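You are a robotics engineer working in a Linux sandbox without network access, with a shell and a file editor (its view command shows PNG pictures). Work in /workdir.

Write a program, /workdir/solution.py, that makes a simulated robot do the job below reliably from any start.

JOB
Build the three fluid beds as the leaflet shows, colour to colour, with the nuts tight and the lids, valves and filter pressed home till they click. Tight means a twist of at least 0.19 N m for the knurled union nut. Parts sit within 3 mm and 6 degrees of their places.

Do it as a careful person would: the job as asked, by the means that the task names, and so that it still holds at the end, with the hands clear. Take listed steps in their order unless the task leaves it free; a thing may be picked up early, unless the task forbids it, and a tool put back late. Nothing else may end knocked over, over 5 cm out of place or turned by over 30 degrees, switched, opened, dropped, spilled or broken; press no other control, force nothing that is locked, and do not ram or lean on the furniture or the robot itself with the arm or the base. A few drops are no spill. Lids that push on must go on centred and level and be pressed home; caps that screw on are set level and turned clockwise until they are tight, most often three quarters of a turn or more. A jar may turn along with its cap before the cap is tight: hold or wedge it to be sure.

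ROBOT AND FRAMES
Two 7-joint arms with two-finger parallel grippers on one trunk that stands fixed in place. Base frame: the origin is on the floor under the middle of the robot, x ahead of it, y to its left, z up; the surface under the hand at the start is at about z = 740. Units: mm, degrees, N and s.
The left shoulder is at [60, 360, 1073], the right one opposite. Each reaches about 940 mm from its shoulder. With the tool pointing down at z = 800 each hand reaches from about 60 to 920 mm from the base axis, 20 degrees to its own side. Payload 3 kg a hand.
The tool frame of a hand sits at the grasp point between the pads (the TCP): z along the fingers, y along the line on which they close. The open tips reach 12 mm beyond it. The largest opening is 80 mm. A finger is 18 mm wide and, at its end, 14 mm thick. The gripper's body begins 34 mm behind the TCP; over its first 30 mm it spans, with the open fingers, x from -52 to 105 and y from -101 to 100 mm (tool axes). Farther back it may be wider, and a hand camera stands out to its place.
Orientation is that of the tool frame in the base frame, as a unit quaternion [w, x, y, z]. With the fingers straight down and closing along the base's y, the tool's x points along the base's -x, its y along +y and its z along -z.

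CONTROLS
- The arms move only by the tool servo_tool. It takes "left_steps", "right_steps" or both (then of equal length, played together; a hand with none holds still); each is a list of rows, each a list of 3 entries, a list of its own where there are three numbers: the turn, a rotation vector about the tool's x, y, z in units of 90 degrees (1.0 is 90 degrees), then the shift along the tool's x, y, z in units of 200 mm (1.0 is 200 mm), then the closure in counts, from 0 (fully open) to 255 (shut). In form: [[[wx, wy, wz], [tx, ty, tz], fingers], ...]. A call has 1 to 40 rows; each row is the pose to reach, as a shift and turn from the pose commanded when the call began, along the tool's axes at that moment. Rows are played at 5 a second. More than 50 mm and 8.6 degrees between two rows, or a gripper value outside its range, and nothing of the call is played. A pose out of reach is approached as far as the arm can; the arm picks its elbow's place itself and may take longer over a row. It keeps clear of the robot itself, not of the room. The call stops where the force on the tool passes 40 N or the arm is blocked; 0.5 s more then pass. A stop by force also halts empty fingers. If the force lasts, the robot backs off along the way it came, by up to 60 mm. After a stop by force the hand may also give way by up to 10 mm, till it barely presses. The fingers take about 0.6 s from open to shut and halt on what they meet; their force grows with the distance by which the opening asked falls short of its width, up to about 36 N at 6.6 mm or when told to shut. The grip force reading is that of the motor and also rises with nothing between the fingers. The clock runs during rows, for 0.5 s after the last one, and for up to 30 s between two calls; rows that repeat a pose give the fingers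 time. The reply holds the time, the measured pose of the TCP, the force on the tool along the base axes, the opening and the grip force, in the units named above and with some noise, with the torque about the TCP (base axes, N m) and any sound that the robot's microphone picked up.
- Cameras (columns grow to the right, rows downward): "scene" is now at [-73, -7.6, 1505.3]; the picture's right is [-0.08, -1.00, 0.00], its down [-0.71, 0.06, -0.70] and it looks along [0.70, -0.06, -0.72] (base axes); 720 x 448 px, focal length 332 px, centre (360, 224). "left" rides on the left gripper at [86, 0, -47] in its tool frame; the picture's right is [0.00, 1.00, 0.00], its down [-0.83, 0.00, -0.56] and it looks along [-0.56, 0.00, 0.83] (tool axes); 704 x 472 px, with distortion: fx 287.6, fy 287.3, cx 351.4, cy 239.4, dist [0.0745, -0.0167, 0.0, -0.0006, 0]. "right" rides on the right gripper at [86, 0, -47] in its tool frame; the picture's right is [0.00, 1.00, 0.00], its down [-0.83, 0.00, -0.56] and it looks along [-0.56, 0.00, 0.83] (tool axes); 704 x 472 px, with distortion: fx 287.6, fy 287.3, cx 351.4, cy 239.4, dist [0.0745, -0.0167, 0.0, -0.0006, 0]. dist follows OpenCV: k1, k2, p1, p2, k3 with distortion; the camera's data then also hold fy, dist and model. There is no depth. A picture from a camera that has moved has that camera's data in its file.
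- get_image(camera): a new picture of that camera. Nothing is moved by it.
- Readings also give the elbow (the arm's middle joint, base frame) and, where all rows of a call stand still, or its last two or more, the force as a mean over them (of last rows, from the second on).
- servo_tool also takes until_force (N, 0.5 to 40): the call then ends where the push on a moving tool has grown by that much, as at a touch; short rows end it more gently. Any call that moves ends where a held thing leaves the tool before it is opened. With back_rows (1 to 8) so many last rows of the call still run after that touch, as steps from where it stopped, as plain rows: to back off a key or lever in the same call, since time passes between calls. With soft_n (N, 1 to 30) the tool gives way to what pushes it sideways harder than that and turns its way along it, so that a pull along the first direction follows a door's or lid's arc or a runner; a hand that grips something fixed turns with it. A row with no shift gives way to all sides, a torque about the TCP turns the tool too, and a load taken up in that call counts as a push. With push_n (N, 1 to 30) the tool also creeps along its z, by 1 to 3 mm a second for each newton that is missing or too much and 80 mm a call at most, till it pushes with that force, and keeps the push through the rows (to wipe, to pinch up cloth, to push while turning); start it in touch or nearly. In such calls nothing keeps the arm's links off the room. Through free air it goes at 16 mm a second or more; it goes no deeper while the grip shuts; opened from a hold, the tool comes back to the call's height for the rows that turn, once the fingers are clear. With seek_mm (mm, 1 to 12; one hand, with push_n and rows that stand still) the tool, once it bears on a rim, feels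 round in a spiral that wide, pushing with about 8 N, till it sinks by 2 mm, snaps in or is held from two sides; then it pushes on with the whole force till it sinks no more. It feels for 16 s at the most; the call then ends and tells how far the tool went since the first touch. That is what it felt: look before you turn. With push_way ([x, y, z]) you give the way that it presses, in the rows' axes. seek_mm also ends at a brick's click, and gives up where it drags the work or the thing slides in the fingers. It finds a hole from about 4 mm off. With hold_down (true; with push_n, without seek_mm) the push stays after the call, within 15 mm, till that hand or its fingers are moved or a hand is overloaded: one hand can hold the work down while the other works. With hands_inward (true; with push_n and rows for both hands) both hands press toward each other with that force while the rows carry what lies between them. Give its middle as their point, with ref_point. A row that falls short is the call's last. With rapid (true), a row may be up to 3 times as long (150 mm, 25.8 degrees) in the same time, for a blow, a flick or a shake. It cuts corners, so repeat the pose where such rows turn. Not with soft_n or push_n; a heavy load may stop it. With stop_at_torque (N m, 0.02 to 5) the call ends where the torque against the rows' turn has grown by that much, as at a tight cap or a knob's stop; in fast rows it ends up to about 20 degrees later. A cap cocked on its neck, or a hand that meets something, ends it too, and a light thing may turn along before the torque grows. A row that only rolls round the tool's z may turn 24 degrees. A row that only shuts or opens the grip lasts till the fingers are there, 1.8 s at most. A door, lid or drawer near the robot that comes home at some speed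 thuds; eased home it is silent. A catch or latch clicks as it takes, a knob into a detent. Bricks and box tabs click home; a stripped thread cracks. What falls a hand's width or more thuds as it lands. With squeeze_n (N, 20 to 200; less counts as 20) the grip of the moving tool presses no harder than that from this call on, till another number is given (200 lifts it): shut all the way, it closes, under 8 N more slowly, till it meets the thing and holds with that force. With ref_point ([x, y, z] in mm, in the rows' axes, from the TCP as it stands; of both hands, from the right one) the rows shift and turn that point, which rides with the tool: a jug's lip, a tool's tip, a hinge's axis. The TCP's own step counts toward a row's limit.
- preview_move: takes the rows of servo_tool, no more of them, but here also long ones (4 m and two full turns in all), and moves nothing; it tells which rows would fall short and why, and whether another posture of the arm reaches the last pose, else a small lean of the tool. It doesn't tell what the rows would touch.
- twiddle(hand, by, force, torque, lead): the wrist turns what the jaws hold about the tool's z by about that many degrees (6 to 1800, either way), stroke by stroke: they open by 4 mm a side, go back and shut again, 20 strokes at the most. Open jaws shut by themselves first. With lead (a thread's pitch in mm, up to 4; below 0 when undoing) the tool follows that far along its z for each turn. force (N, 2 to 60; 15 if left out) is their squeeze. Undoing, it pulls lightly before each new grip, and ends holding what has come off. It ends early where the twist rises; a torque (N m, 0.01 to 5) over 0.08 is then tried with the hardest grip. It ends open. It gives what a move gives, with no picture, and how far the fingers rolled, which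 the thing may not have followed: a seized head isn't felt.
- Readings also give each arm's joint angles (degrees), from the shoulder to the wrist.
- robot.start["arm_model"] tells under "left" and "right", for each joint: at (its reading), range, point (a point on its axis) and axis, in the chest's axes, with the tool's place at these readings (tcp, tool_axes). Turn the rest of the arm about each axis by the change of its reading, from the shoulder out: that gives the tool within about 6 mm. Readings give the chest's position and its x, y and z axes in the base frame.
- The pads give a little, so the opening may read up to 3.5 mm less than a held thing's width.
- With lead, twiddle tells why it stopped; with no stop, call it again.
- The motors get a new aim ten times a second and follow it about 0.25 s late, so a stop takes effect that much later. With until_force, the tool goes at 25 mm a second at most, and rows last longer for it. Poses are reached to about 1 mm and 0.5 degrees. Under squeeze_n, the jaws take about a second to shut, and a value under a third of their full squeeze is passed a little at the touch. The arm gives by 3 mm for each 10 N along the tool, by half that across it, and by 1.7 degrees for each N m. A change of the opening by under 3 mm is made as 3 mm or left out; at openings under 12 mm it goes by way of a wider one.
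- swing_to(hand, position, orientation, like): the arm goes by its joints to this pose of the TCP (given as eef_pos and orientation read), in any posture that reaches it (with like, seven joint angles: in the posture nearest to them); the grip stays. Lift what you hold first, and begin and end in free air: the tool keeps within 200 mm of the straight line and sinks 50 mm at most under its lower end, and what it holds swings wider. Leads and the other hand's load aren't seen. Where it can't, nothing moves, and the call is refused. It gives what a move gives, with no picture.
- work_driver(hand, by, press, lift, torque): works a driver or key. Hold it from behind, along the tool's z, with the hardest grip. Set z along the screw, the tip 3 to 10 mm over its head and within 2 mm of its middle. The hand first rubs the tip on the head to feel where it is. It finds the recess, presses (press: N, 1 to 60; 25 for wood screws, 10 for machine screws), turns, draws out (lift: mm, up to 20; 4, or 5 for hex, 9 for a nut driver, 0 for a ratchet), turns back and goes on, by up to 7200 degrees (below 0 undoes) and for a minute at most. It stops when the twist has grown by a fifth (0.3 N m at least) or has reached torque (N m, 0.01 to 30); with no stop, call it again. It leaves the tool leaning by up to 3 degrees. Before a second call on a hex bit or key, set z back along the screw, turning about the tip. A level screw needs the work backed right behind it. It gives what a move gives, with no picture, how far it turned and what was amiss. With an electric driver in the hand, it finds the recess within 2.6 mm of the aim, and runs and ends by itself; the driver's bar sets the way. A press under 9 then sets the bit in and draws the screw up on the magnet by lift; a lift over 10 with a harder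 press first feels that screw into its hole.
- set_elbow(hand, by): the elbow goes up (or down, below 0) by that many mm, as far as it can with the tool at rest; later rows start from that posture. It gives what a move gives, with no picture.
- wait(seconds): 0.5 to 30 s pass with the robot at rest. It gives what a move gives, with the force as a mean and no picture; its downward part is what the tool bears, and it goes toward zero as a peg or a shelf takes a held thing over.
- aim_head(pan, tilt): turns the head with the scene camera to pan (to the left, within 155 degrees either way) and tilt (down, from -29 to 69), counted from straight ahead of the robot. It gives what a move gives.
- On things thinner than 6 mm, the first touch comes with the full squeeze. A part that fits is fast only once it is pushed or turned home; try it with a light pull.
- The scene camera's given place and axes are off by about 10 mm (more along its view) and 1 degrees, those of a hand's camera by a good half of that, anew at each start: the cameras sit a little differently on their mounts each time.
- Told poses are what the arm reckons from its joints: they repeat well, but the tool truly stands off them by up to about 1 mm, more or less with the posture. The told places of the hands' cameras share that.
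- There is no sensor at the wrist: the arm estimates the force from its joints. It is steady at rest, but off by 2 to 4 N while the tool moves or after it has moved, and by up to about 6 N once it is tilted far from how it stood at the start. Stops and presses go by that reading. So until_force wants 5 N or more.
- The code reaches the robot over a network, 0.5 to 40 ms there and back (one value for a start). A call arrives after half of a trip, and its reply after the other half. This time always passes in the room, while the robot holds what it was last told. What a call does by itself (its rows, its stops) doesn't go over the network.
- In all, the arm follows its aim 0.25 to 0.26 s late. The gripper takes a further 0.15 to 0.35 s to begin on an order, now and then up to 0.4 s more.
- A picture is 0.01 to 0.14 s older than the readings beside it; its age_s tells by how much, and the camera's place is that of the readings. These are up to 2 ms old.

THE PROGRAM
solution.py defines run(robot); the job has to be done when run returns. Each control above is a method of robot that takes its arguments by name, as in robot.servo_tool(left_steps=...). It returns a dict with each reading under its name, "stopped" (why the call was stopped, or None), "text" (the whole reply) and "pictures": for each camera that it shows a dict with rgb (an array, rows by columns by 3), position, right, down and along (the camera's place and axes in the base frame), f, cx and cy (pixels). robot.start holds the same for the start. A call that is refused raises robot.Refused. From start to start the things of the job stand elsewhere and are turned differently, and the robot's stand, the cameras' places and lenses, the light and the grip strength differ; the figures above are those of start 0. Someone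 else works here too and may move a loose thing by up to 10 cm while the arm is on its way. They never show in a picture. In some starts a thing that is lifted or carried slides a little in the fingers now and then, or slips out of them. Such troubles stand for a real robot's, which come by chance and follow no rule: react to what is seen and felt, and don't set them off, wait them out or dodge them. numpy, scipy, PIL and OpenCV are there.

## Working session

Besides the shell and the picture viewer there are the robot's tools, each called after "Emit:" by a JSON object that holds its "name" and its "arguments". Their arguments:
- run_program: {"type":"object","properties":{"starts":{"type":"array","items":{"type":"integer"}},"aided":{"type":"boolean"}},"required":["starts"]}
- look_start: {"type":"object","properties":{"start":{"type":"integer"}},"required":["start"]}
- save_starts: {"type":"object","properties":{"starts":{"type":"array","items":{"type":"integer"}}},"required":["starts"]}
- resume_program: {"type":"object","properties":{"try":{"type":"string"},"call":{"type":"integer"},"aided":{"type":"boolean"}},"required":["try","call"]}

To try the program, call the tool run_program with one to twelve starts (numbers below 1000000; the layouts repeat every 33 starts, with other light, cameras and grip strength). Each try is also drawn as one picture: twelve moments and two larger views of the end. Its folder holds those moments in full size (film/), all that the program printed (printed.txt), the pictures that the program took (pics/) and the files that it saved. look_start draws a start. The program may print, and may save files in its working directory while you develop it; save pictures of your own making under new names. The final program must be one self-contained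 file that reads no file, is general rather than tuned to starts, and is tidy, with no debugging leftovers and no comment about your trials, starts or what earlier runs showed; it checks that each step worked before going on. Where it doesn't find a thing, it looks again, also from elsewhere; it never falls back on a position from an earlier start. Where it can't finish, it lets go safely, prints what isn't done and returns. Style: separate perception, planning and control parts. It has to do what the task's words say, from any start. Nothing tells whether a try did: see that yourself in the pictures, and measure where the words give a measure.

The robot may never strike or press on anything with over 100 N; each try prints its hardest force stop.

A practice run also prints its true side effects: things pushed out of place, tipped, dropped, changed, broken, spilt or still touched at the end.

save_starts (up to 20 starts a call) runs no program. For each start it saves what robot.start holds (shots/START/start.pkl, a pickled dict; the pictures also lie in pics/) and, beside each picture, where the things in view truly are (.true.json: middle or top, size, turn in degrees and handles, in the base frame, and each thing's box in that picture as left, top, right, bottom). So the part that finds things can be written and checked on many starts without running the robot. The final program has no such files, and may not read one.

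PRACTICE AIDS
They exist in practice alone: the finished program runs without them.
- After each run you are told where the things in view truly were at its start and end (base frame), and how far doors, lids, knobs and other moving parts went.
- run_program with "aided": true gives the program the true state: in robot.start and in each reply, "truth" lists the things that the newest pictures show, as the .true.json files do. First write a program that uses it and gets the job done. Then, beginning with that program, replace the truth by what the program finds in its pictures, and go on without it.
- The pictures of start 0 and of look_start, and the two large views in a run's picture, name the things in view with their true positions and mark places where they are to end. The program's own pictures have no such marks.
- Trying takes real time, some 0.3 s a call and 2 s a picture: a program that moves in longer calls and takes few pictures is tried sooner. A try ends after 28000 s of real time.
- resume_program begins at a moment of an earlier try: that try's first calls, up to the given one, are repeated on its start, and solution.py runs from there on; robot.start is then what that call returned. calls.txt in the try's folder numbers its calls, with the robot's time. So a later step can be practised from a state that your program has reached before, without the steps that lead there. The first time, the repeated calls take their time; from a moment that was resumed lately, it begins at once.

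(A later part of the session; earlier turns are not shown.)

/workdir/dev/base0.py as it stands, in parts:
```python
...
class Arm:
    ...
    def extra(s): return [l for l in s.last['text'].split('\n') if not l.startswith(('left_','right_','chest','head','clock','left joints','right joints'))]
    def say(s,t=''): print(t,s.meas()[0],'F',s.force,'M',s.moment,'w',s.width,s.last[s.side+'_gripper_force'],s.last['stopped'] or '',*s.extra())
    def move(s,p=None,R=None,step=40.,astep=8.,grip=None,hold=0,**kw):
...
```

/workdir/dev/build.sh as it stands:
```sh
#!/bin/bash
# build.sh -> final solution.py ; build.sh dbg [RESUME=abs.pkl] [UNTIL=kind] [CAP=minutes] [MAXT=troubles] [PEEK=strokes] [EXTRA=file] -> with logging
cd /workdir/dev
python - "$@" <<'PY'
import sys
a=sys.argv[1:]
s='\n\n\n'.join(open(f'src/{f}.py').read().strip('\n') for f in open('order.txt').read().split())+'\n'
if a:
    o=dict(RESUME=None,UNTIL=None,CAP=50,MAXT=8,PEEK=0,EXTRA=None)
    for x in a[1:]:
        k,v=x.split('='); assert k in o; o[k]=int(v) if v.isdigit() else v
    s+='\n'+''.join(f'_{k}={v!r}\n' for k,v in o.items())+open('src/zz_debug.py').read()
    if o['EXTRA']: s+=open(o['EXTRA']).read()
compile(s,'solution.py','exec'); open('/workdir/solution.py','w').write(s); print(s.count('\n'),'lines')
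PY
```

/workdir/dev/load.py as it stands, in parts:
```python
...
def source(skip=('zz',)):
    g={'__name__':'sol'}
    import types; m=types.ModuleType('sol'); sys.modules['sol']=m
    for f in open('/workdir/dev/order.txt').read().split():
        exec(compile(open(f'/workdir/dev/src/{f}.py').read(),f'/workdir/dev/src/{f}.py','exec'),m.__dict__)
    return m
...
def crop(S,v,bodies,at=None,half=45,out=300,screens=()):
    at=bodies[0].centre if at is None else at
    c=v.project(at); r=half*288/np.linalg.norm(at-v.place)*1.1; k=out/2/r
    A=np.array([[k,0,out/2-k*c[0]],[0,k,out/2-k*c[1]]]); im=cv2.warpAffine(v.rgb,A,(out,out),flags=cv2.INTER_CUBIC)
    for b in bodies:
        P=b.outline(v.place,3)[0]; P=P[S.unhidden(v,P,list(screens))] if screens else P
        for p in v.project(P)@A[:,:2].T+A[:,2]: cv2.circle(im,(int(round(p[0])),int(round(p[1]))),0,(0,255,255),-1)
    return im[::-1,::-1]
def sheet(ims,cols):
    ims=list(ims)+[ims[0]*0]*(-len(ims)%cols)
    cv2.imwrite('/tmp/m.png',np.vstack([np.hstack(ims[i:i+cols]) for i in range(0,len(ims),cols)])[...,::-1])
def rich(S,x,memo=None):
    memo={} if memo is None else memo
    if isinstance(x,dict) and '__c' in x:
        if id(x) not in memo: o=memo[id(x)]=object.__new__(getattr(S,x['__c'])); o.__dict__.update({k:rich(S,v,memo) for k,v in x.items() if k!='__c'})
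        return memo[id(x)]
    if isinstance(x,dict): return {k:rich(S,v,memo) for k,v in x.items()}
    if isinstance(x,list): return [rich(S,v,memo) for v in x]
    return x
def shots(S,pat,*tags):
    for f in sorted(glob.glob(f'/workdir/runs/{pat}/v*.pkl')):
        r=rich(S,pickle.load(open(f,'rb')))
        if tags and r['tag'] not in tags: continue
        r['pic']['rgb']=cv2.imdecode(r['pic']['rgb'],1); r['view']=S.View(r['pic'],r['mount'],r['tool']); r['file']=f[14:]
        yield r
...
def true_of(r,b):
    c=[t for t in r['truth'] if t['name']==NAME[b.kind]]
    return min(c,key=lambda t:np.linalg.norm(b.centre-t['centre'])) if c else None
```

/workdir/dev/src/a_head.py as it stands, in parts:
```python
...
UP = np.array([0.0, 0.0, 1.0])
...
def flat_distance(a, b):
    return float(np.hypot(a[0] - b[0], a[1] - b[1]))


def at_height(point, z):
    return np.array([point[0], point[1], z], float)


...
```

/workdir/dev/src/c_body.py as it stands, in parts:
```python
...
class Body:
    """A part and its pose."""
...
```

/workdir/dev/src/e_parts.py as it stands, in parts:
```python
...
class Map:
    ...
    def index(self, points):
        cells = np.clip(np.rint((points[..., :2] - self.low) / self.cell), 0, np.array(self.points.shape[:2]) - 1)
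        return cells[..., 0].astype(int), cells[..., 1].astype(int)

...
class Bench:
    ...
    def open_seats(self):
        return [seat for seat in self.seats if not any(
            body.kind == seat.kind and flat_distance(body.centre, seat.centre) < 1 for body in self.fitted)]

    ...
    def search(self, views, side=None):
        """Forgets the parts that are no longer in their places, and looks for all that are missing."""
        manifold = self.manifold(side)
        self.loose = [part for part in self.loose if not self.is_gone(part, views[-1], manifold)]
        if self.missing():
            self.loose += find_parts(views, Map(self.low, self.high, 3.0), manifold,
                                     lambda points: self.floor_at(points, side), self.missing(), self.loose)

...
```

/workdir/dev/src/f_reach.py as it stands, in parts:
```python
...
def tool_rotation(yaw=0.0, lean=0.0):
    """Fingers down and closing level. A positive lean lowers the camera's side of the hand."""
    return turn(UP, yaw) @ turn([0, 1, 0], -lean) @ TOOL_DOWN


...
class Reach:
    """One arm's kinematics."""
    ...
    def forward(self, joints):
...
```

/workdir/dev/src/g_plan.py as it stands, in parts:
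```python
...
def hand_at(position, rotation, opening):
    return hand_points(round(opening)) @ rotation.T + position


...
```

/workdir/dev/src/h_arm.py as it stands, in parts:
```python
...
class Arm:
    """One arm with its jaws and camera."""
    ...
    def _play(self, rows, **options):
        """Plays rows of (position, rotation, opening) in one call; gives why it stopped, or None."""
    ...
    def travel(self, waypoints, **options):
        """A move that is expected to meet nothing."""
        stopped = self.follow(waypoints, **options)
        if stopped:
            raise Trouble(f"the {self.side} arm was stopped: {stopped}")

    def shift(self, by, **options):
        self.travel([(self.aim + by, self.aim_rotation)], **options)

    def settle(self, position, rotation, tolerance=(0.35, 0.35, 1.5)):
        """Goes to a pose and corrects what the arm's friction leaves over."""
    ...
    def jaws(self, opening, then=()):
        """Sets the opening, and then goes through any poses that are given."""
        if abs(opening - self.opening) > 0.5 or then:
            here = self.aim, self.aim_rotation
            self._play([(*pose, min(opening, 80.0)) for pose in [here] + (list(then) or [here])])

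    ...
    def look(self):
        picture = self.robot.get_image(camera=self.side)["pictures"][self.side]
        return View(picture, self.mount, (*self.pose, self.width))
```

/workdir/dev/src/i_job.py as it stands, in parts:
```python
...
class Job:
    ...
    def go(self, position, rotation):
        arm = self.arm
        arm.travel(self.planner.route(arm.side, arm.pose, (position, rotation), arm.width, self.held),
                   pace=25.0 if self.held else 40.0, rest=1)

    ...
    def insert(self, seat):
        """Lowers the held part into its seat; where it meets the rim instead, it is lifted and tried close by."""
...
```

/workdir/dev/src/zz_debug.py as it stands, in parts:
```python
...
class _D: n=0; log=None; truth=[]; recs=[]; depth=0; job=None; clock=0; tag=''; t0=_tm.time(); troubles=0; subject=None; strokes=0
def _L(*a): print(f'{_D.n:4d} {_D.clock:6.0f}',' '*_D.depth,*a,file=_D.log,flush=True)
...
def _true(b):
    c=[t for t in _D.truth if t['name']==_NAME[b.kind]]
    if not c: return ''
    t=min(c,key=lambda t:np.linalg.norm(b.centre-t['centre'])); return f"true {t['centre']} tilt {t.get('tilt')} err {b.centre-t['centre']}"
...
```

View /tmp/m.png

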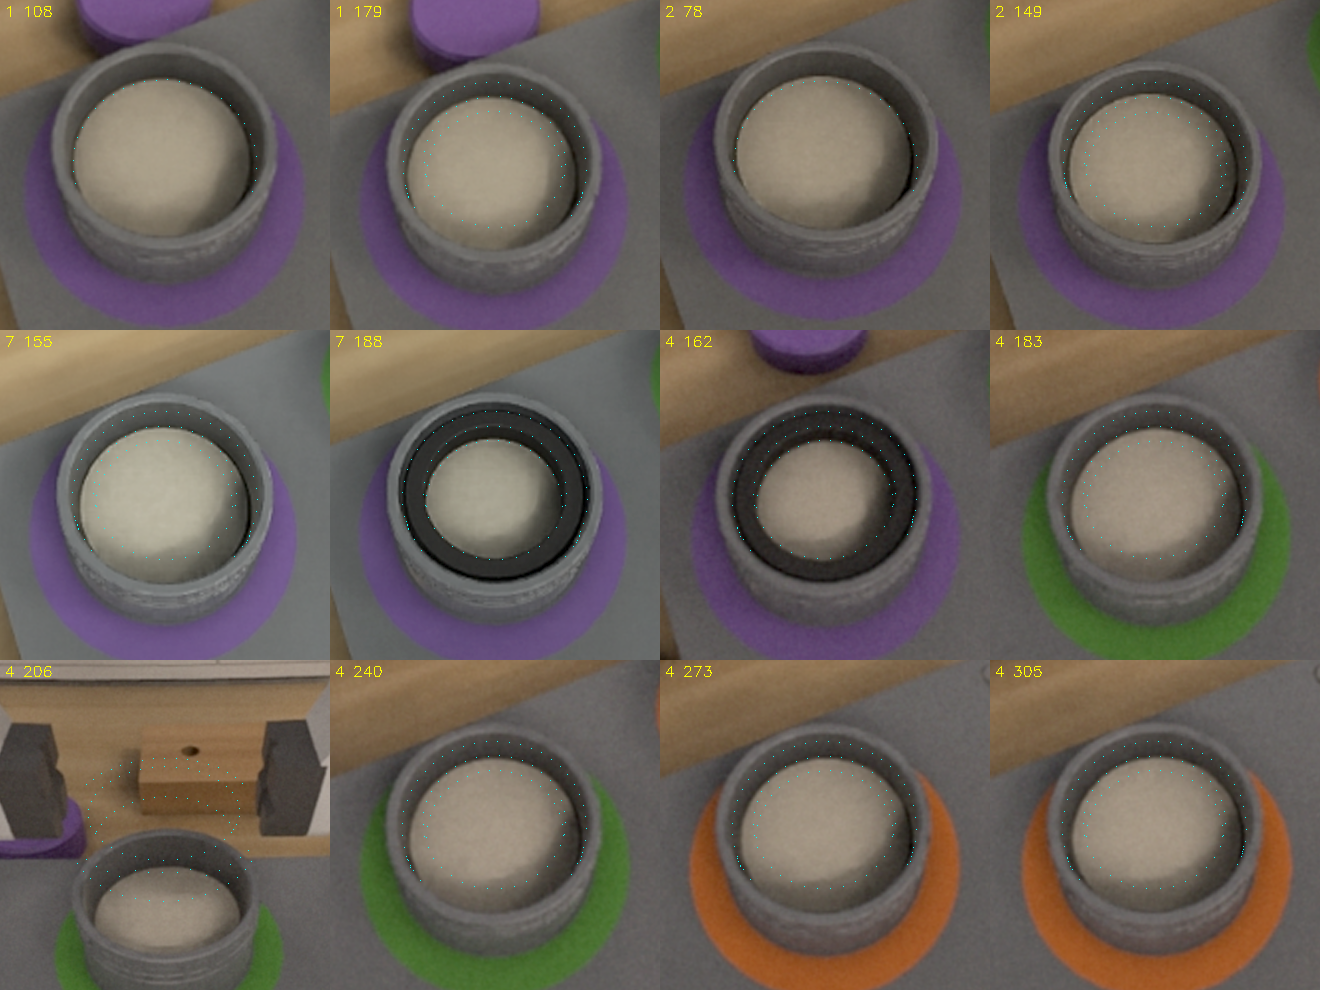

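```bash
cd /workdir; for s in 1 2 3 4 5 7 8; do echo "== $s"; grep -B2 -A5 "held ring" runs/021_start$s/log.txt | awk '/servo/{for(i=1;i<=NF;i++) if($i=="w") printf "%s ", $(i+1)} /held ring/{printf "| z%s ", $7} /inhand/{match($0,/swing [0-9.]*/); print substr($0,RSTART,RLENGTH)}' | head -7; done; grep -n "ring" -i runs/006_start2/printed.txt | head; grep -o "w [0-9.]* " runs/021_start*/log.txt | awk '$2>59&&$2<61||$2>65&&$2<69{print $1,$2}' | sort | uniq -c | awk '{printf "%s:%s(%s) ", substr($2,15,1),$3,$1}' | cut -c1-900
```

```text
== 1
45.1 45.1 | z13.5] 45.1 45.1 45.5 45.5 | z12.1] 45.5 45.5 45.1 45.1 | z12.6] 45.1 45.1 45.1 45.1 | z-0. 45.1 45.1 45.1 45.1 | z12.3] 45.1 45.1 45.1 45.1 | z12.8] 45.1 45.1 43.8 43.8 | z12.4] 43.8 43.8 44.9 44.9 | z12.3] 44.9 44.9 45.3 45.3 | z-0. 45.3 45.3 43.8 43.8 | z12.2] 43.8 43.8 45.1 45.1 | z0. 45.1 45.1 45.3 45.3 | z13.5] 45.3 45.3 45.1 45.1 | z12.6] 45.1 45.1 == 2
45.1 45.1 | z12.9] 45.1 45.1 43.2 43.0 | z0. 43.0 43.0 44.6 44.6 | z12.4] 44.6 44.6 44.6 44.6 | z0. 44.6 44.6 45.1 45.1 | z12.9] 45.1 45.1 45.1 45.1 | z12.4] 45.1 45.1 45.1 45.1 | z0. 45.1 45.1 == 3
44.1 44.1 | z12.2] 44.1 44.1 43.9 43.9 | z0. 43.9 43.9 44.1 44.1 | z12.5] 44.1 44.1 44.1 54.2 43.9 43.9 | z-0. 43.9 43.9 == 4
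44.1 44.1 | z12.3] 44.1 44.1 45.2 45.2 | z-0. 45.2 45.2 44.8 44.8 | z0. 44.8 44.8 44.8 44.8 | z0. 44.8 44.8 45.6 45.6 | z0. 45.6 45.6 44.8 44.8 | z12.5] 44.8 44.8 42.9 42.9 | z12.3] 42.9 42.9 == 5
45.0 45.0 | z12.7] 45.0 45.0 44.8 44.8 | z12.3] 44.8 44.8 44.0 44.0 | z12.3] 44.0 44.0 44.0 44.0 | z0. 44.0 44.0 44.0 54.0 44.8 44.8 | z-0. 44.8 44.8 45.0 45.0 | z12.4] 45.0 45.0 45.0 45.0 | z0. 45.0 45.0 45.0 45.0 | z12.4] 45.0 45.0 45.0 45.0 | z0. 45.0 45.0 43.8 43.8 | z12.8] 43.8 43.8 43.8 43.8 | z0. 43.8 43.8 == 7
43.5 43.5 | z12.4] 43.5 43.5 43.9 43.9 | z13.1] 43.9 43.9 44.2 44.2 | z-0. 43.9 43.9 43.9 54.1 43.5 43.5 | z0. 43.5 43.5 41.5 44.5 | z13.1] 44.5 44.5 44.2 44.2 | z0. 44.2 44.2 44.2 54.1 44.2 44.2 | z12.7] 43.9 43.9 43.9 44.2 | z12.5] 44.2 44.2 44.2 44.2 | z-0. 44.2 44.2 == 8
44.5 44.5 | z12.8] 44.5 44.5 45.8 45.8 | z0. 45.8 45.8 43.7 43.7 | z-0. 43.7 43.7 43.4 43.7 | z12.3] 43.7 43.7 45.0 45.0 | z-0. 45.0 45.0 43.9 43.9 | z0. 43.9 43.9 22:{'name': 'sealing ring', 'centre': [626.0, 85.0, 785.0], 'yaw': 90.0, 'tilt': 0, 'foot_top_z': [781.0, 789.0]}
1:59.4(2) 1:59.6(5) 1:59.8(6) 1:60.1(9) 2:59.5(2) 2:59.8(2) 2:60.0(6) 2:60.2(4) 2:60.5(2) 3:60(1) 3:65.1(3) 3:65.3(1) 3:65.5(7) 3:65.7(24) 3:65.9(57) 3:66.1(38) 3:66.4(16) 3:66.6(12) 3:67.6(24) 3:67.8(6) 3:68.0(6) 3:68.2(29) 3:68.5(10) 4:59.7(4) 4:60(2) 4:60.0(6) 4:65.4(32) 4:65.7(43) 4:66.1(111) 4:66.5(21) 4:68.0(39) 4:68.4(51) 5:59.8(6) 5:60.0(10) 7:59.2(5) 7:59.5(2) 7:59.8(2) 7:60(1) 7:60.2(2) 7:60.5(2) 7:65.3(7) 7:65.6(37) 7:66.0(79) 7:66.3(32) 7:66.6(15) 7:68.0(23) 7:68.3(49) 7:68.7(7) 8:59.8(13) 8:60(2) 8:60.3(9) 
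```

```bash
cd /workdir; ls runs/021_start8/film runs/021_start8/pics | head -30 | tr '\n' ' '; cat > /tmp/a.py <<'EOF'
import sys; sys.path.insert(0,'/workdir/dev')
from load import *
S=source(); ims=[]
for pat in ('021_start8','021_start4'):
  ims.append(cv2.resize(cv2.imread(sorted(glob.glob(f'/workdir/runs/{pat}/pics/*scene.png'))[-1])[...,::-1],(440,295),interpolation=cv2.INTER_AREA))
  for r in shots(S,pat,'survey'):
    if r['n'] in (55,59): ims.append(cv2.resize(r['view'].rgb[::-1,::-1],(440,295),interpolation=cv2.INTER_AREA)); print(r['view'].place)
sheet(ims,3)
EOF
rm -f /tmp/m.png; python /tmp/a.py
```

```text
runs/021_start8/film: 00_0s.png 01_23s.png 02_49s.png 03_109s.png 04_141s.png 05_176s.png 06_221s.png 07_276s.png 08_346s.png 09_475s.png 10_594s.png 11_698s.png  runs/021_start8/pics: 000_left.json 000_left.png 000_right.json 000_right.png 000_scene.json 000_scene.png 009_scene.json 009_scene.png 012_right.json 012_right.png 014_right.json 014_right.png 016_right.json 016_right.png 019_right.json [ 706.91  302.59 1020.88]
[ 442.7   302.3  1034.38]
[ 700.63  393.29 1030.43]
[ 439.    393.5  1045.11]
```

View /tmp/m.png

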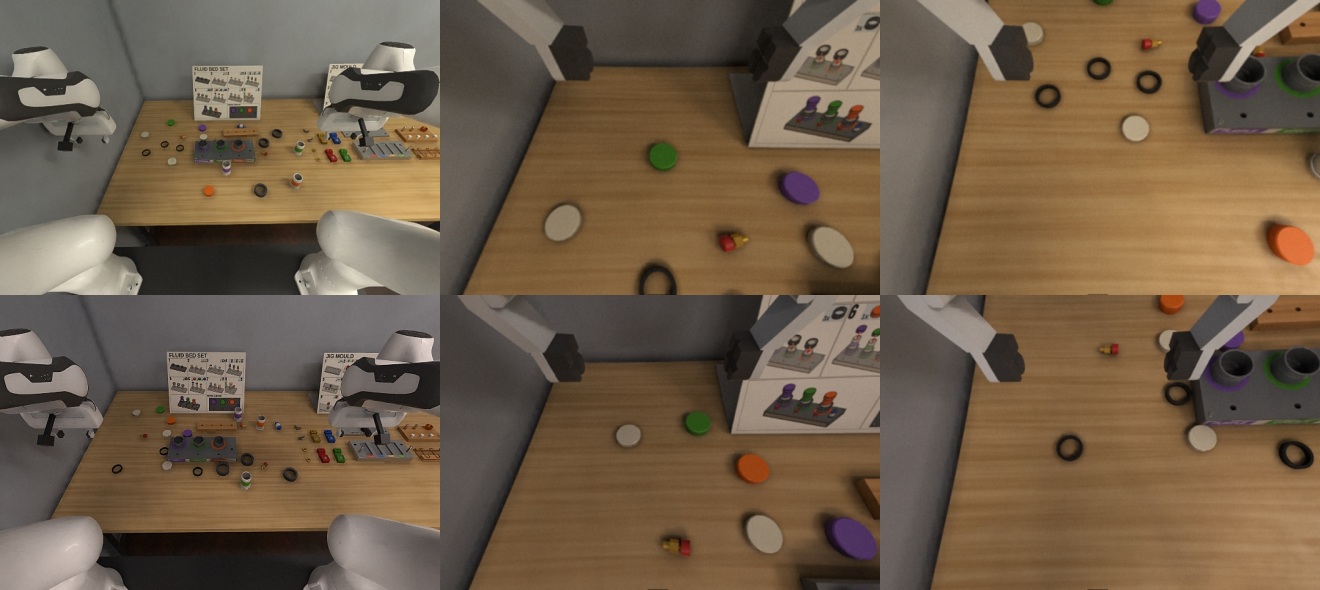

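```bash
cd /workdir/dev
cat > /tmp/a.py <<'EOF'
import sys,re; sys.path.insert(0,'/workdir/dev')
from load import *
S=source()
for s in (3,8,7,1,5):
    st=pickle.load(open(f'/workdir/shots/{s}/start.pkl','rb')); R=S.Reach(st,'left'); rows=[]
    ck=rich(S,pickle.load(open(sorted(glob.glob(f'/workdir/runs/021_start{s}/ck*.pkl'))[0],'rb'))); C=ck['bench'].clutter
    top=C.to_edge>0; print(s,'edge',[(x,C.patch.points[i][top[i]][:,1].max().round()) for x in (350,600,900) for i in [C.patch.index(np.array([x,0.,0]))[0]]], ck['bench'].frames['left'].origin)
    for l in open(f'/workdir/runs/021_start{s}/log.txt'):
        if 'servo l' in l or 'swing l' in l:
            q=np.array(re.search(r' q \[([^]]*)\]',l).group(1).split(),float); tcp,T,P,A=R.forward(q)
            w=P[4]+A[4]*((P[5]-P[4])@A[4])
            rows.append(('blocked' in l,int(l.split()[0]),S.hand_at(tcp,T,80)[:,1].max().round(),w.round(),A[5].round(2),(w[1]+130*abs(A[5][1])).round(),P[3][1].round(),'hand on' in l))
    for r in [r for r in rows if r[0]][:6]+sorted([r for r in rows if not r[0]],key=lambda r:-r[2])[:2]+sorted([r for r in rows if not r[0]],key=lambda r:-r[5])[:3]: print('  ',*r)
EOF
python /tmp/a.py
cat > x_ring.py <<'EOF'
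def _exp(self):
    arm=self.arm
    part=min([p for p in self.bench.loose if p.kind=='ring'],key=lambda p:p.centre[0])
    seat=[s for s in self.bench.open_seats()][0]
    _t=Arm._take
    def tk(a,r): _t(a,r); a.gf=r[a.side+'_gripper_force']
    Arm._take=tk
    def peek(tag):
        _D.tag=tag; arm.look(); _L('RES',tag,'w',arm.width,'gf',arm.gf,_true(replace(part,centre=arm.position-12*UP)))
    R=tool_rotation(0,0)
    for ask,off,sq in [(43.8,0,24),(43.8,0,24),(42.5,0,24),(42.5,0,24),(41,0,24),(38,0,24),(43.8,0,200),(43.8,0,200),(42.5,0,200),(0,19.8,20),(0,19.8,200)]:
        arm._play([(arm.aim,arm.aim_rotation,57 if ask else 20)]*2,squeeze_n=sq)
        self.go(at_height(part.centre,800),R); _D.tag='x'; arm.look()
        t=min([t for t in _D.truth if t['name']=='sealing ring'],key=lambda t:flat_distance(t['centre'],part.centre)); part.centre=np.array(t['centre'],float)
        p=at_height(part.centre,756.5)+[0,off,0]
        arm.travel([(p+20*UP,R)]); arm.settle(p,R,0.5)
        arm.jaws(ask); _L('RES shut',ask,sq,arm.width,arm.gf)
        arm.shift(30*UP,pace=12.0); peek('up')
        arm.travel([(p,R)],pace=10); arm.jaws(57 if ask else 20); arm.shift(30*UP)
Job.build=_exp
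EOF
./build.sh dbg RESUME=/workdir/runs/021_start2/ck125.pkl CAP=8 MAXT=3 EXTRA=x_ring.py
```

```text
3 edge [(350, np.float64(525.0)), (600, np.float64(525.0)), (900, np.float64(525.0))] [627.9  -15.12 768.54]
   True 963 569.0 [ 759.  472. 1153.] [-0.3   0.92 -0.27] 592.0 397.0 False
   True 964 566.0 [ 760.  471. 1147.] [-0.29  0.92 -0.27] 590.0 397.0 True
   True 965 572.0 [ 760.  477. 1153.] [-0.29  0.91 -0.28] 595.0 401.0 True
   True 966 570.0 [ 760.  475. 1159.] [-0.28  0.92 -0.28] 594.0 401.0 True
   True 967 568.0 [ 762.  473. 1154.] [-0.28  0.92 -0.28] 592.0 401.0 True
   True 968 563.0 [ 762.  469. 1153.] [-0.27  0.92 -0.3 ] 588.0 399.0 True
   False 970 563.0 [ 762.  469. 1153.] [-0.27  0.92 -0.3 ] 588.0 399.0 False
   False 176 546.0 [ 312.  423. 1258.] [-0.24  0.97  0.  ] 549.0 333.0 False
   False 970 563.0 [ 762.  469. 1153.] [-0.27  0.92 -0.3 ] 588.0 399.0 False
   False 2 542.0 [ 313.  427. 1257.] [-0.16  0.99 -0.  ] 555.0 362.0 False
   False 176 546.0 [ 312.  423. 1258.] [-0.24  0.97  0.  ] 549.0 333.0 False
8 edge [(350, np.float64(526.0)), (600, np.float64(526.0)), (900, np.float64(526.0))] [626.85 -14.45 767.99]
   True 62 533.0 [ 666.  432. 1074.] [0.05 1.   0.02] 562.0 425.0 False
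   True 65 539.0 [ 659.  437. 1071.] [0.02 1.   0.  ] 567.0 426.0 False
   True 68 544.0 [ 653.  441. 1032.] [0.02 1.   0.  ] 571.0 427.0 False
   True 69 544.0 [ 653.  441. 1032.] [0.02 1.   0.  ] 571.0 427.0 False
   True 78 540.0 [657. 438. 973.] [ 0.02  1.   -0.  ] 568.0 426.0 False
   False 446 546.0 [ 312.  424. 1259.] [-0.24  0.97 -0.01] 550.0 336.0 False
   False 365 545.0 [ 310.  439. 1256.] [-0.05  1.   -0.01] 569.0 404.0 False
   False 365 545.0 [ 310.  439. 1256.] [-0.05  1.   -0.01] 569.0 404.0 False
   False 75 539.0 [655. 438. 963.] [ 0.02  1.   -0.01] 568.0 427.0 False
   False 76 539.0 [655. 438. 963.] [ 0.02  1.   -0.01] 568.0 427.0 False
7 edge [(350, np.float64(525.0)), (600, np.float64(525.0)), (900, np.float64(525.0))] [626.92 -15.41 767.82]
   False 377 547.0 [ 312.  425. 1259.] [-0.23  0.97 -0.01] 551.0 339.0 False
   False 625 547.0 [ 312.  425. 1259.] [-0.23  0.97 -0.01] 551.0 339.0 False
   False 376 543.0 [ 310.  431. 1259.] [-0.12  0.99 -0.  ] 560.0 375.0 False
   False 2 543.0 [ 313.  428. 1256.] [-0.15  0.99  0.  ] 556.0 365.0 False
   False 377 547.0 [ 312.  425. 1259.] [-0.23  0.97 -0.01] 551.0 339.0 False
1 edge [(350, np.float64(526.0)), (600, np.float64(526.0)), (900, np.float64(526.0))] [627.61 -14.43 768.26]
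   False 73 544.0 [ 317.  412. 1255.] [-0.35  0.94 -0.  ] 534.0 294.0 False
   False 2 543.0 [ 312.  428. 1256.] [-0.15  0.99  0.  ] 557.0 365.0 False
   False 2 543.0 [ 312.  428. 1256.] [-0.15  0.99  0.  ] 557.0 365.0 False
   False 3 541.0 [ 313.  420. 1259.] [-0.21  0.98  0.01] 547.0 338.0 False
   False 74 541.0 [ 316.  419. 1254.] [-0.22  0.97 -0.  ] 546.0 336.0 False
5 edge [(350, np.float64(526.0)), (600, np.float64(530.0)), (900, np.float64(530.0))] [625.97 -14.22 767.34]
   True 916 324.0 [ 429.  268. 1195.] [0.54 0.84 0.01] 377.0 427.0 False
   True 917 334.0 [ 424.  277. 1201.] [ 0.52  0.85 -0.  ] 388.0 432.0 False
   False 2 543.0 [ 310.  431. 1259.] [-0.12  0.99 -0.  ] 560.0 375.0 False
   False 3 540.0 [ 317.  419. 1254.] [-0.23  0.97  0.  ] 546.0 335.0 False
   False 2 543.0 [ 310.  431. 1259.] [-0.12  0.99 -0.  ] 560.0 375.0 False
   False 3 540.0 [ 317.  419. 1254.] [-0.23  0.97  0.  ] 546.0 335.0 False
   False 67 509.0 [457. 415. 966.] [0.11 0.99 0.  ] 544.0 412.0 False
2149 lines
```

Emit:
{"name": "resume_program", "arguments": {"try": "021_start2", "call": 125, "aided": true}}

```text
start 2: the program ran to its end; ended at 203 s after 15 calls; force stops 0; side effects: none; picture: runs/022_start2/film.png
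truly, at the start (base frame, mm): porous disc middle [842.0, 372.0, 745.0], turned -105.0 degrees; sealing ring middle [392.0, 308.0, 744.0], turned 91.0 degrees; powder tube middle [483.0, -350.0, 771.0], turned -178.0 degrees; porous disc middle [415.0, 181.0, 745.0], turned -66.0 degrees; sealing ring middle [657.0, 266.0, 744.0], turned 11.0 degrees; powder tube middle [876.0, -246.0, 771.0], turned 124.0 degrees; porous disc middle [652.0, 359.0, 745.0], turned -64.0 degrees; sealing ring middle [744.0, 315.0, 744.0], turned 41.0 degrees; powder tube middle [420.0, -10.0, 771.0], turned -147.0 degrees; knurled union nut middle [659.0, -164.0, 749.0], turned -5.0 degrees; dust lid middle [770.0, 149.0, 747.0], turned -72.0 degrees; needle valve middle [742.0, 269.0, 748.0], turned -99.0 degrees; knurled union nut middle [626.0, -262.0, 749.0], turned -139.0 degrees; dust lid middle [815.0, 250.0, 747.0], turned -88.0 degrees; needle valve middle [731.0, -190.0, 748.0], turned -85.0 degrees; knurled union nut middle [751.0, -263.0, 749.0], turned -172.0 degrees
truly, at the end (base frame, mm): porous disc middle [628.0, 180.0, 776.0], turned -89.0 degrees; sealing ring middle [392.0, 309.0, 744.0], turned 91.0 degrees; powder tube middle [483.0, -350.0, 771.0], turned -178.0 degrees; porous disc middle [627.0, -10.0, 776.0], turned -11.0 degrees; sealing ring middle [657.0, 266.0, 744.0], turned 11.0 degrees; powder tube middle [876.0, -246.0, 771.0], turned 124.0 degrees; porous disc middle [627.0, 85.0, 776.0], turned -49.0 degrees; sealing ring middle [744.0, 315.0, 744.0], turned 41.0 degrees; powder tube middle [420.0, -10.0, 771.0], turned -147.0 degrees; knurled union nut middle [659.0, -164.0, 749.0], turned -5.0 degrees; dust lid middle [770.0, 149.0,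 747.0], turned -72.0 degrees; needle valve middle [742.0, 269.0, 748.0], turned -99.0 degrees; knurled union nut middle [626.0, -262.0, 749.0], turned -139.0 degrees; dust lid middle [815.0, 250.0, 747.0], turned -88.0 degrees; needle valve middle [731.0, -190.0, 748.0], turned -85.0 degrees; knurled union nut middle [751.0, -263.0, 749.0], turned -172.0 degrees
Stopped: there is no free way for the left hand. Not done: fit ring (3), fit purple tube (1), fit green tube (1), fit orange tube (1), fit nut (3), fit purple lid (1), fit green lid (1), fit orange lid (1), fit valve (3), fit filter (1).
real 12 cpu 1
```

```bash
cd /workdir/dev; grep -E "^ 91[3-7]" ../runs/021_start5/log.txt | tr -s ' ' | cut -c1-230; tail -4 ../runs/022_start2/log.txt | tr -s ' ' | cut -c1-150; sed -i 's/self.go(at_height(part.centre,800),R);/arm.travel([(at_height(part.centre,max(800,arm.aim[2])),R),(at_height(part.centre,800),R)]);/' x_ring.py; ./build.sh dbg RESUME=/workdir/runs/021_start2/ck125.pkl CAP=8 MAXT=3 EXTRA=x_ring.py
```

```text
 913 1198 . servo l 3 [626.3 -13.7 831.2] F [ 0.6 -0.3 0.1] Mz -0.1 w 9.2 q [ 68 50 -42 94 41 52 11] 
 914 1200 . servo l 2 [626.4 -13.7 831. ] F [ 0.6 -1.1 -0.3] Mz -0.13 w 60.0 q [ 68 50 -41 94 40 52 10] 
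 914 1200 TROUBLE the ring doesn't go home
 915 1201 . servo l 3 [625.6 -13.7 929.7] F [-0.3 -0.9 -0.8] Mz -0.13 w 60.0 q [ 72 42 -47 94 34 60 14] 
 916 1204 . servo l 12 [502.7 217.8 989.3] F [-1.7 -0.9 0.3] Mz 0.05 w 60.0 q [ 82 -17 -64 140 -21 50 33] STOP stopped in row 9 (left hand): the arm was blocked (forearm on something outside); the commanded pose is now the measure
 917 1205 . swing l 0 [499.9 233.7 995.1] F [ 0.5 0. -0.7] Mz 0.0 w 60.0 q [ 76 -18 -59 141 -20 51 30] STOP stopped (left hand): the arm was blocked; the commanded pose is now the measured one
 137 199 . servo l 2 [392.1 308.7 786.9] F [-1.1 0.5 -1. ] Mz 0.01 w 57.1 q [ -5 10 9 165 -17 5 21] 
 138 201 . servo l 5 [391.5 308.9 930.4] F [-0.3 1.2 -1.9] Mz 0.06 w 57.1 q [ -8 -24 19 166 13 38 0] 
 139 202 . servo l 5 [ 399.9 441.2 1050.4] F [ 0.1 -0.4 -1. ] Mz -0.07 w 57.1 q [-19 -35 6 155 4 60 -17] 
 140 203 . swing l 0 [ 400.4 440.1 1049.8] F [-0.5 0.5 -1.2] Mz 0.0 w 57.1 q [-14 -34 0 155 0 60 -13] 
2149 lines
```

Emit:
{"name": "resume_program", "arguments": {"try": "021_start2", "call": 125, "aided": true}}

```text
start 2: the program ran to its end; ended at 208 s after 23 calls; force stops 1, the hardest at 59 N; side effects: none; picture: runs/023_start2/film.png
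truly, at the start (base frame, mm): porous disc middle [842.0, 372.0, 745.0], turned -105.0 degrees; sealing ring middle [392.0, 308.0, 744.0], turned 91.0 degrees; powder tube middle [483.0, -350.0, 771.0], turned -178.0 degrees; porous disc middle [415.0, 181.0, 745.0], turned -66.0 degrees; sealing ring middle [657.0, 266.0, 744.0], turned 11.0 degrees; powder tube middle [876.0, -246.0, 771.0], turned 124.0 degrees; porous disc middle [652.0, 359.0, 745.0], turned -64.0 degrees; sealing ring middle [744.0, 315.0, 744.0], turned 41.0 degrees; powder tube middle [420.0, -10.0, 771.0], turned -147.0 degrees; knurled union nut middle [659.0, -164.0, 749.0], turned -5.0 degrees; dust lid middle [770.0, 149.0, 747.0], turned -72.0 degrees; needle valve middle [742.0, 269.0, 748.0], turned -99.0 degrees; knurled union nut middle [626.0, -262.0, 749.0], turned -139.0 degrees; dust lid middle [815.0, 250.0, 747.0], turned -88.0 degrees; needle valve middle [731.0, -190.0, 748.0], turned -85.0 degrees; knurled union nut middle [751.0, -263.0, 749.0], turned -172.0 degrees
truly, at the end (base frame, mm): porous disc middle [628.0, 180.0, 776.0], turned -89.0 degrees; sealing ring middle [391.0, 308.0, 744.0], turned 92.0 degrees; powder tube middle [483.0, -350.0, 771.0], turned -178.0 degrees; porous disc middle [627.0, -10.0, 776.0], turned -11.0 degrees; sealing ring middle [657.0, 266.0, 744.0], turned 11.0 degrees; powder tube middle [876.0, -246.0, 771.0], turned 124.0 degrees; porous disc middle [627.0, 85.0, 776.0], turned -49.0 degrees; sealing ring middle [744.0, 315.0, 744.0], turned 41.0 degrees; powder tube middle [420.0, -10.0, 771.0], turned -147.0 degrees; knurled union nut middle [659.0, -164.0, 749.0], turned -5.0 degrees; dust lid middle [770.0, 149.0,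 747.0], turned -72.0 degrees; needle valve middle [742.0, 269.0, 748.0], turned -99.0 degrees; knurled union nut middle [626.0, -262.0, 749.0], turned -139.0 degrees; dust lid middle [815.0, 250.0, 747.0], turned -88.0 degrees; needle valve middle [731.0, -190.0, 748.0], turned -85.0 degrees; knurled union nut middle [751.0, -263.0, 749.0], turned -172.0 degrees
Stopped: the left arm was stopped: stopped in row 3 (left hand): the force on the tool passed its limit at 59 N (the readings are from after the stop); the commanded pose is now the measured one. Not done: fit ring (3), fit purple tube (1), fit green tube (1), fit orange tube (1), fit nut (3), fit purple lid (1), fit green lid (1), fit orange lid (1), fit valve (3), fit filter (1).
real 16 cpu 1
```

```bash
cd /workdir/dev; grep RES ../runs/023_start2/log.txt | tr -s ' ' | cut -c1-100 | paste - -; cat > /tmp/a.py <<'EOF'
import sys; sys.path.insert(0,'/workdir/dev')
from load import *
S=source(); ims=[]
for r in shots(S,'023_start2','up'):
    v=r['view']; p,R,w=r['tool']; b=S.Body('ring',p-[0,0,12]); b.centre=np.array(true_of(r,b)['centre'],float)
    im=(255*(crop(S,v,[b],half=40,out=300)/255)**.7).astype(np.uint8).copy(); cv2.putText(im,str(w),(4,16),0,.5,(255,255,0)); ims.append(im)
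sheet(ims[-8:],4)
EOF
rm -f /tmp/m.png; python /tmp/a.py
```

```text
 131 191 RES shut 43.8 24 45.1 0.0	 133 192 RES up w 45.1 gf 0.1 true [392.0, 308.0, 744.0] tilt 0 err [ 0.3 -0.2 30.1]
 142 201 RES shut 43.8 24 42.7 0.1	 144 202 RES up w 42.7 gf 0.1 true [391.0, 308.0, 744.0] tilt 0 err [ 1.5 0.9 30.5]
```

View /tmp/m.png

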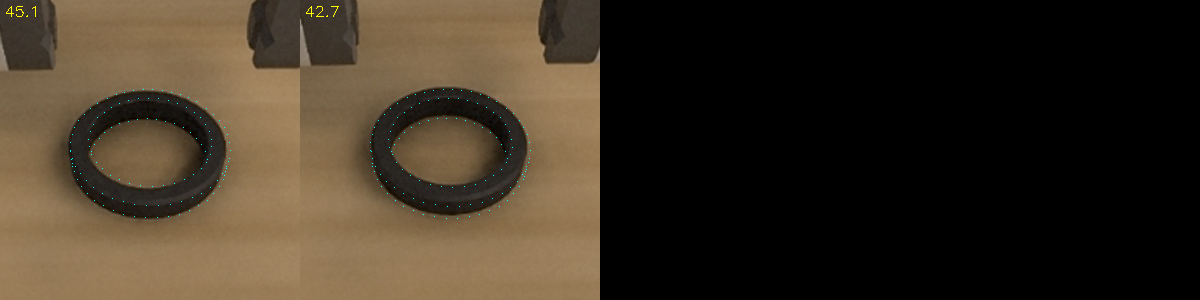

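```bash
cd /workdir/dev; grep servo ../runs/023_start2/log.txt | tr -s ' ' | cut -c1-120 | sed -n '1,18p'; sed -i 's/key=lambda p:p.centre\[0\])/key=lambda p:p.centre[1])/' x_ring.py; ./build.sh dbg RESUME=/workdir/runs/021_start2/ck125.pkl CAP=8 MAXT=3 EXTRA=x_ring.py
```

```text
 126 184 . servo l 2 [652.8 -21.2 866.6] F [-0.1 -0.3 -1. ] Mz 0.07 w 57.1 q [ 16 43 20 89 -18 51 18] 
 127 188 . servo l 15 [390.6 308.4 800.2] F [ 0.3 -0.7 -1.5] Mz 0.1 w 57.1 q [ -8 6 14 166 -12 8 17] 
 129 188 . servo l 1 [391.5 308.5 777.2] F [-0.7 0.6 -0.1] Mz 0.12 w 57.1 q [ -2 13 5 164 -20 3 24] 
 130 190 . servo l 4 [392.1 308.1 756.3] F [-0.7 0.5 0.5] Mz 0.11 w 57.1 q [ 4 18 -1 163 -22 -1 26] 
 131 191 . servo l 2 [392.1 308.1 756.3] F [-0.7 0.3 0.5] Mz 0.1 w 45.1 q [ 4 18 -1 163 -22 -1 26] 
 132 192 . servo l 3 [392.3 307.8 786.1] F [-0.6 -0.5 -1.8] Mz -0.12 w 45.1 q [ -5 10 9 165 -18 5 22] 
 134 193 . servo l 3 [391.6 309.1 757. ] F [-1. 0.7 -1.1] Mz 0.11 w 45.1 q [ 4 18 -1 163 -23 0 26] 
 135 195 . servo l 2 [391.7 309.1 756.9] F [-0.9 0.7 -1.1] Mz 0.11 w 57.1 q [ 4 18 -1 163 -23 0 26] 
 136 196 . servo l 1 [391.9 308.9 786.5] F [ 0.1 -0.2 -0.7] Mz -0.05 w 57.1 q [ -8 10 11 165 -22 6 25] 
 137 196 . servo l 2 [391.9 308.9 786.6] F [ 0.5 -1. -1.1] Mz 0.01 w 57.1 q [ -9 10 11 165 -22 6 25] 
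 138 197 . servo l 2 [391.6 308.8 800.1] F [-0.4 0.6 -1.6] Mz -0.02 w 57.1 q [-13 7 18 166 -16 8 20] 
 140 198 . servo l 1 [391.5 309.8 776.9] F [-1. 0.5 -1. ] Mz 0.12 w 57.1 q [ -6 13 7 164 -26 4 28] 
 141 200 . servo l 4 [392.4 309. 756.5] F [ 1.2 0.1 -1.8] Mz 0.08 w 57.1 q [ 2 18 0 162 -30 0 31] 
 142 201 . servo l 2 [392.4 309. 756.6] F [ 1.4 -0.4 -1.5] Mz 0.08 w 42.7 q [ 2 18 0 162 -30 0 31] 
 143 202 . servo l 3 [392.5 308.9 786.5] F [-1.7 0.7 -1.6] Mz -0.08 w 42.7 q [-10 11 12 165 -23 6 26] 
 145 204 . servo l 3 [391.3 309.5 760. ] F [-1.3 0.4 0.8] Mz -0.02 w 42.7 q [ -1 17 2 162 -30 1 31] STOP stopped in row 
 146 205 . servo l 5 [391.5 309. 929.7] F [-0.6 0.1 -1.2] Mz 0.01 w 42.7 q [-15 -25 27 166 18 38 -4] 
 147 207 . servo l 5 [ 400.8 439.1 1050.8] F [ 0.2 -0.7 -0.9] Mz -0.12 w 42.7 q [-24 -35 11 155 7 60 -19] 
2149 lines
```

Emit:
{"name": "resume_program", "arguments": {"try": "021_start2", "call": 125, "aided": true}}

```text
start 2: the program ran to its end; ended at 192 s after 7 calls; force stops 1, the hardest at 76 N; side effects: none; picture: runs/024_start2/film.png
truly, at the start (base frame, mm): porous disc middle [842.0, 372.0, 745.0], turned -105.0 degrees; sealing ring middle [392.0, 308.0, 744.0], turned 91.0 degrees; powder tube middle [483.0, -350.0, 771.0], turned -178.0 degrees; porous disc middle [415.0, 181.0, 745.0], turned -66.0 degrees; sealing ring middle [657.0, 266.0, 744.0], turned 11.0 degrees; powder tube middle [876.0, -246.0, 771.0], turned 124.0 degrees; porous disc middle [652.0, 359.0, 745.0], turned -64.0 degrees; sealing ring middle [744.0, 315.0, 744.0], turned 41.0 degrees; powder tube middle [420.0, -10.0, 771.0], turned -147.0 degrees; knurled union nut middle [659.0, -164.0, 749.0], turned -5.0 degrees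; dust lid middle [770.0, 149.0, 747.0], turned -72.0 degrees; needle valve middle [742.0, 269.0, 748.0], turned -99.0 degrees; knurled union nut middle [626.0, -262.0, 749.0], turned -139.0 degrees; dust lid middle [815.0, 250.0, 747.0], turned -88.0 degrees; needle valve middle [731.0, -190.0, 748.0], turned -85.0 degrees; knurled union nut middle [751.0, -263.0, 749.0], turned -172.0 degrees
truly, at the end (base frame, mm): porous disc middle [628.0, 180.0, 776.0], turned -89.0 degrees; sealing ring middle [392.0, 308.0, 744.0], turned 91.0 degrees; powder tube middle [483.0, -350.0, 771.0], turned -178.0 degrees; porous disc middle [627.0, -10.0, 776.0], turned -11.0 degrees; sealing ring middle [657.0, 266.0, 744.0], turned 11.0 degrees; powder tube middle [876.0, -246.0, 771.0], turned 124.0 degrees; porous disc middle [627.0, 85.0, 776.0], turned -49.0 degrees; sealing ring middle [744.0, 315.0, 744.0], turned 41.0 degrees; powder tube middle [420.0, -10.0, 771.0], turned -147.0 degrees; knurled union nut middle [659.0, -164.0, 749.0], turned -5.0 degrees; dust lid middle [770.0, 149.0, 747.0], turned -72.0 degrees; needle valve middle [742.0, 269.0, 748.0], turned -99.0 degrees; knurled union nut middle [626.0, -262.0, 749.0], turned -139.0 degrees; dust lid middle [815.0, 250.0, 747.0], turned -88.0 degrees; needle valve middle [731.0, -190.0, 748.0], turned -85.0 degrees; knurled union nut middle [751.0, -263.0, 749.0], turned -172.0 degrees
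Stopped: the left arm was stopped: stopped in row 1 (left hand): the force on the tool passed its limit at 76 N (the readings are from after the stop); the commanded pose is now the measured one. Not done: fit ring (3), fit purple tube (1), fit green tube (1), fit orange tube (1), fit nut (3), fit purple lid (1), fit green lid (1), fit orange lid (1), fit valve (3), fit filter (1).
real 6 cpu 1
```

```bash
cd /workdir/dev; grep RES ../runs/024_start2/log.txt | tr -s ' ' | cut -c1-100 | paste - -; sed -i 's/023_/024_/' /tmp/a.py; rm -f /tmp/m.png; python /tmp/a.py
```

```text
Traceback (most recent call last):
  File "/tmp/a.py", line 7, in <module>
    sheet(ims[-8:],4)
    ~~~~~^^^^^^^^^^^^
  File "/workdir/dev/load.py", line 28, in sheet
    ims=list(ims)+[ims[0]*0]*(-len(ims)%cols)
                   ~~~^^^
IndexError: list index out of range
```

View /tmp/m.png

```text
The path /tmp/m.png does not exist. Please provide a valid path.
```

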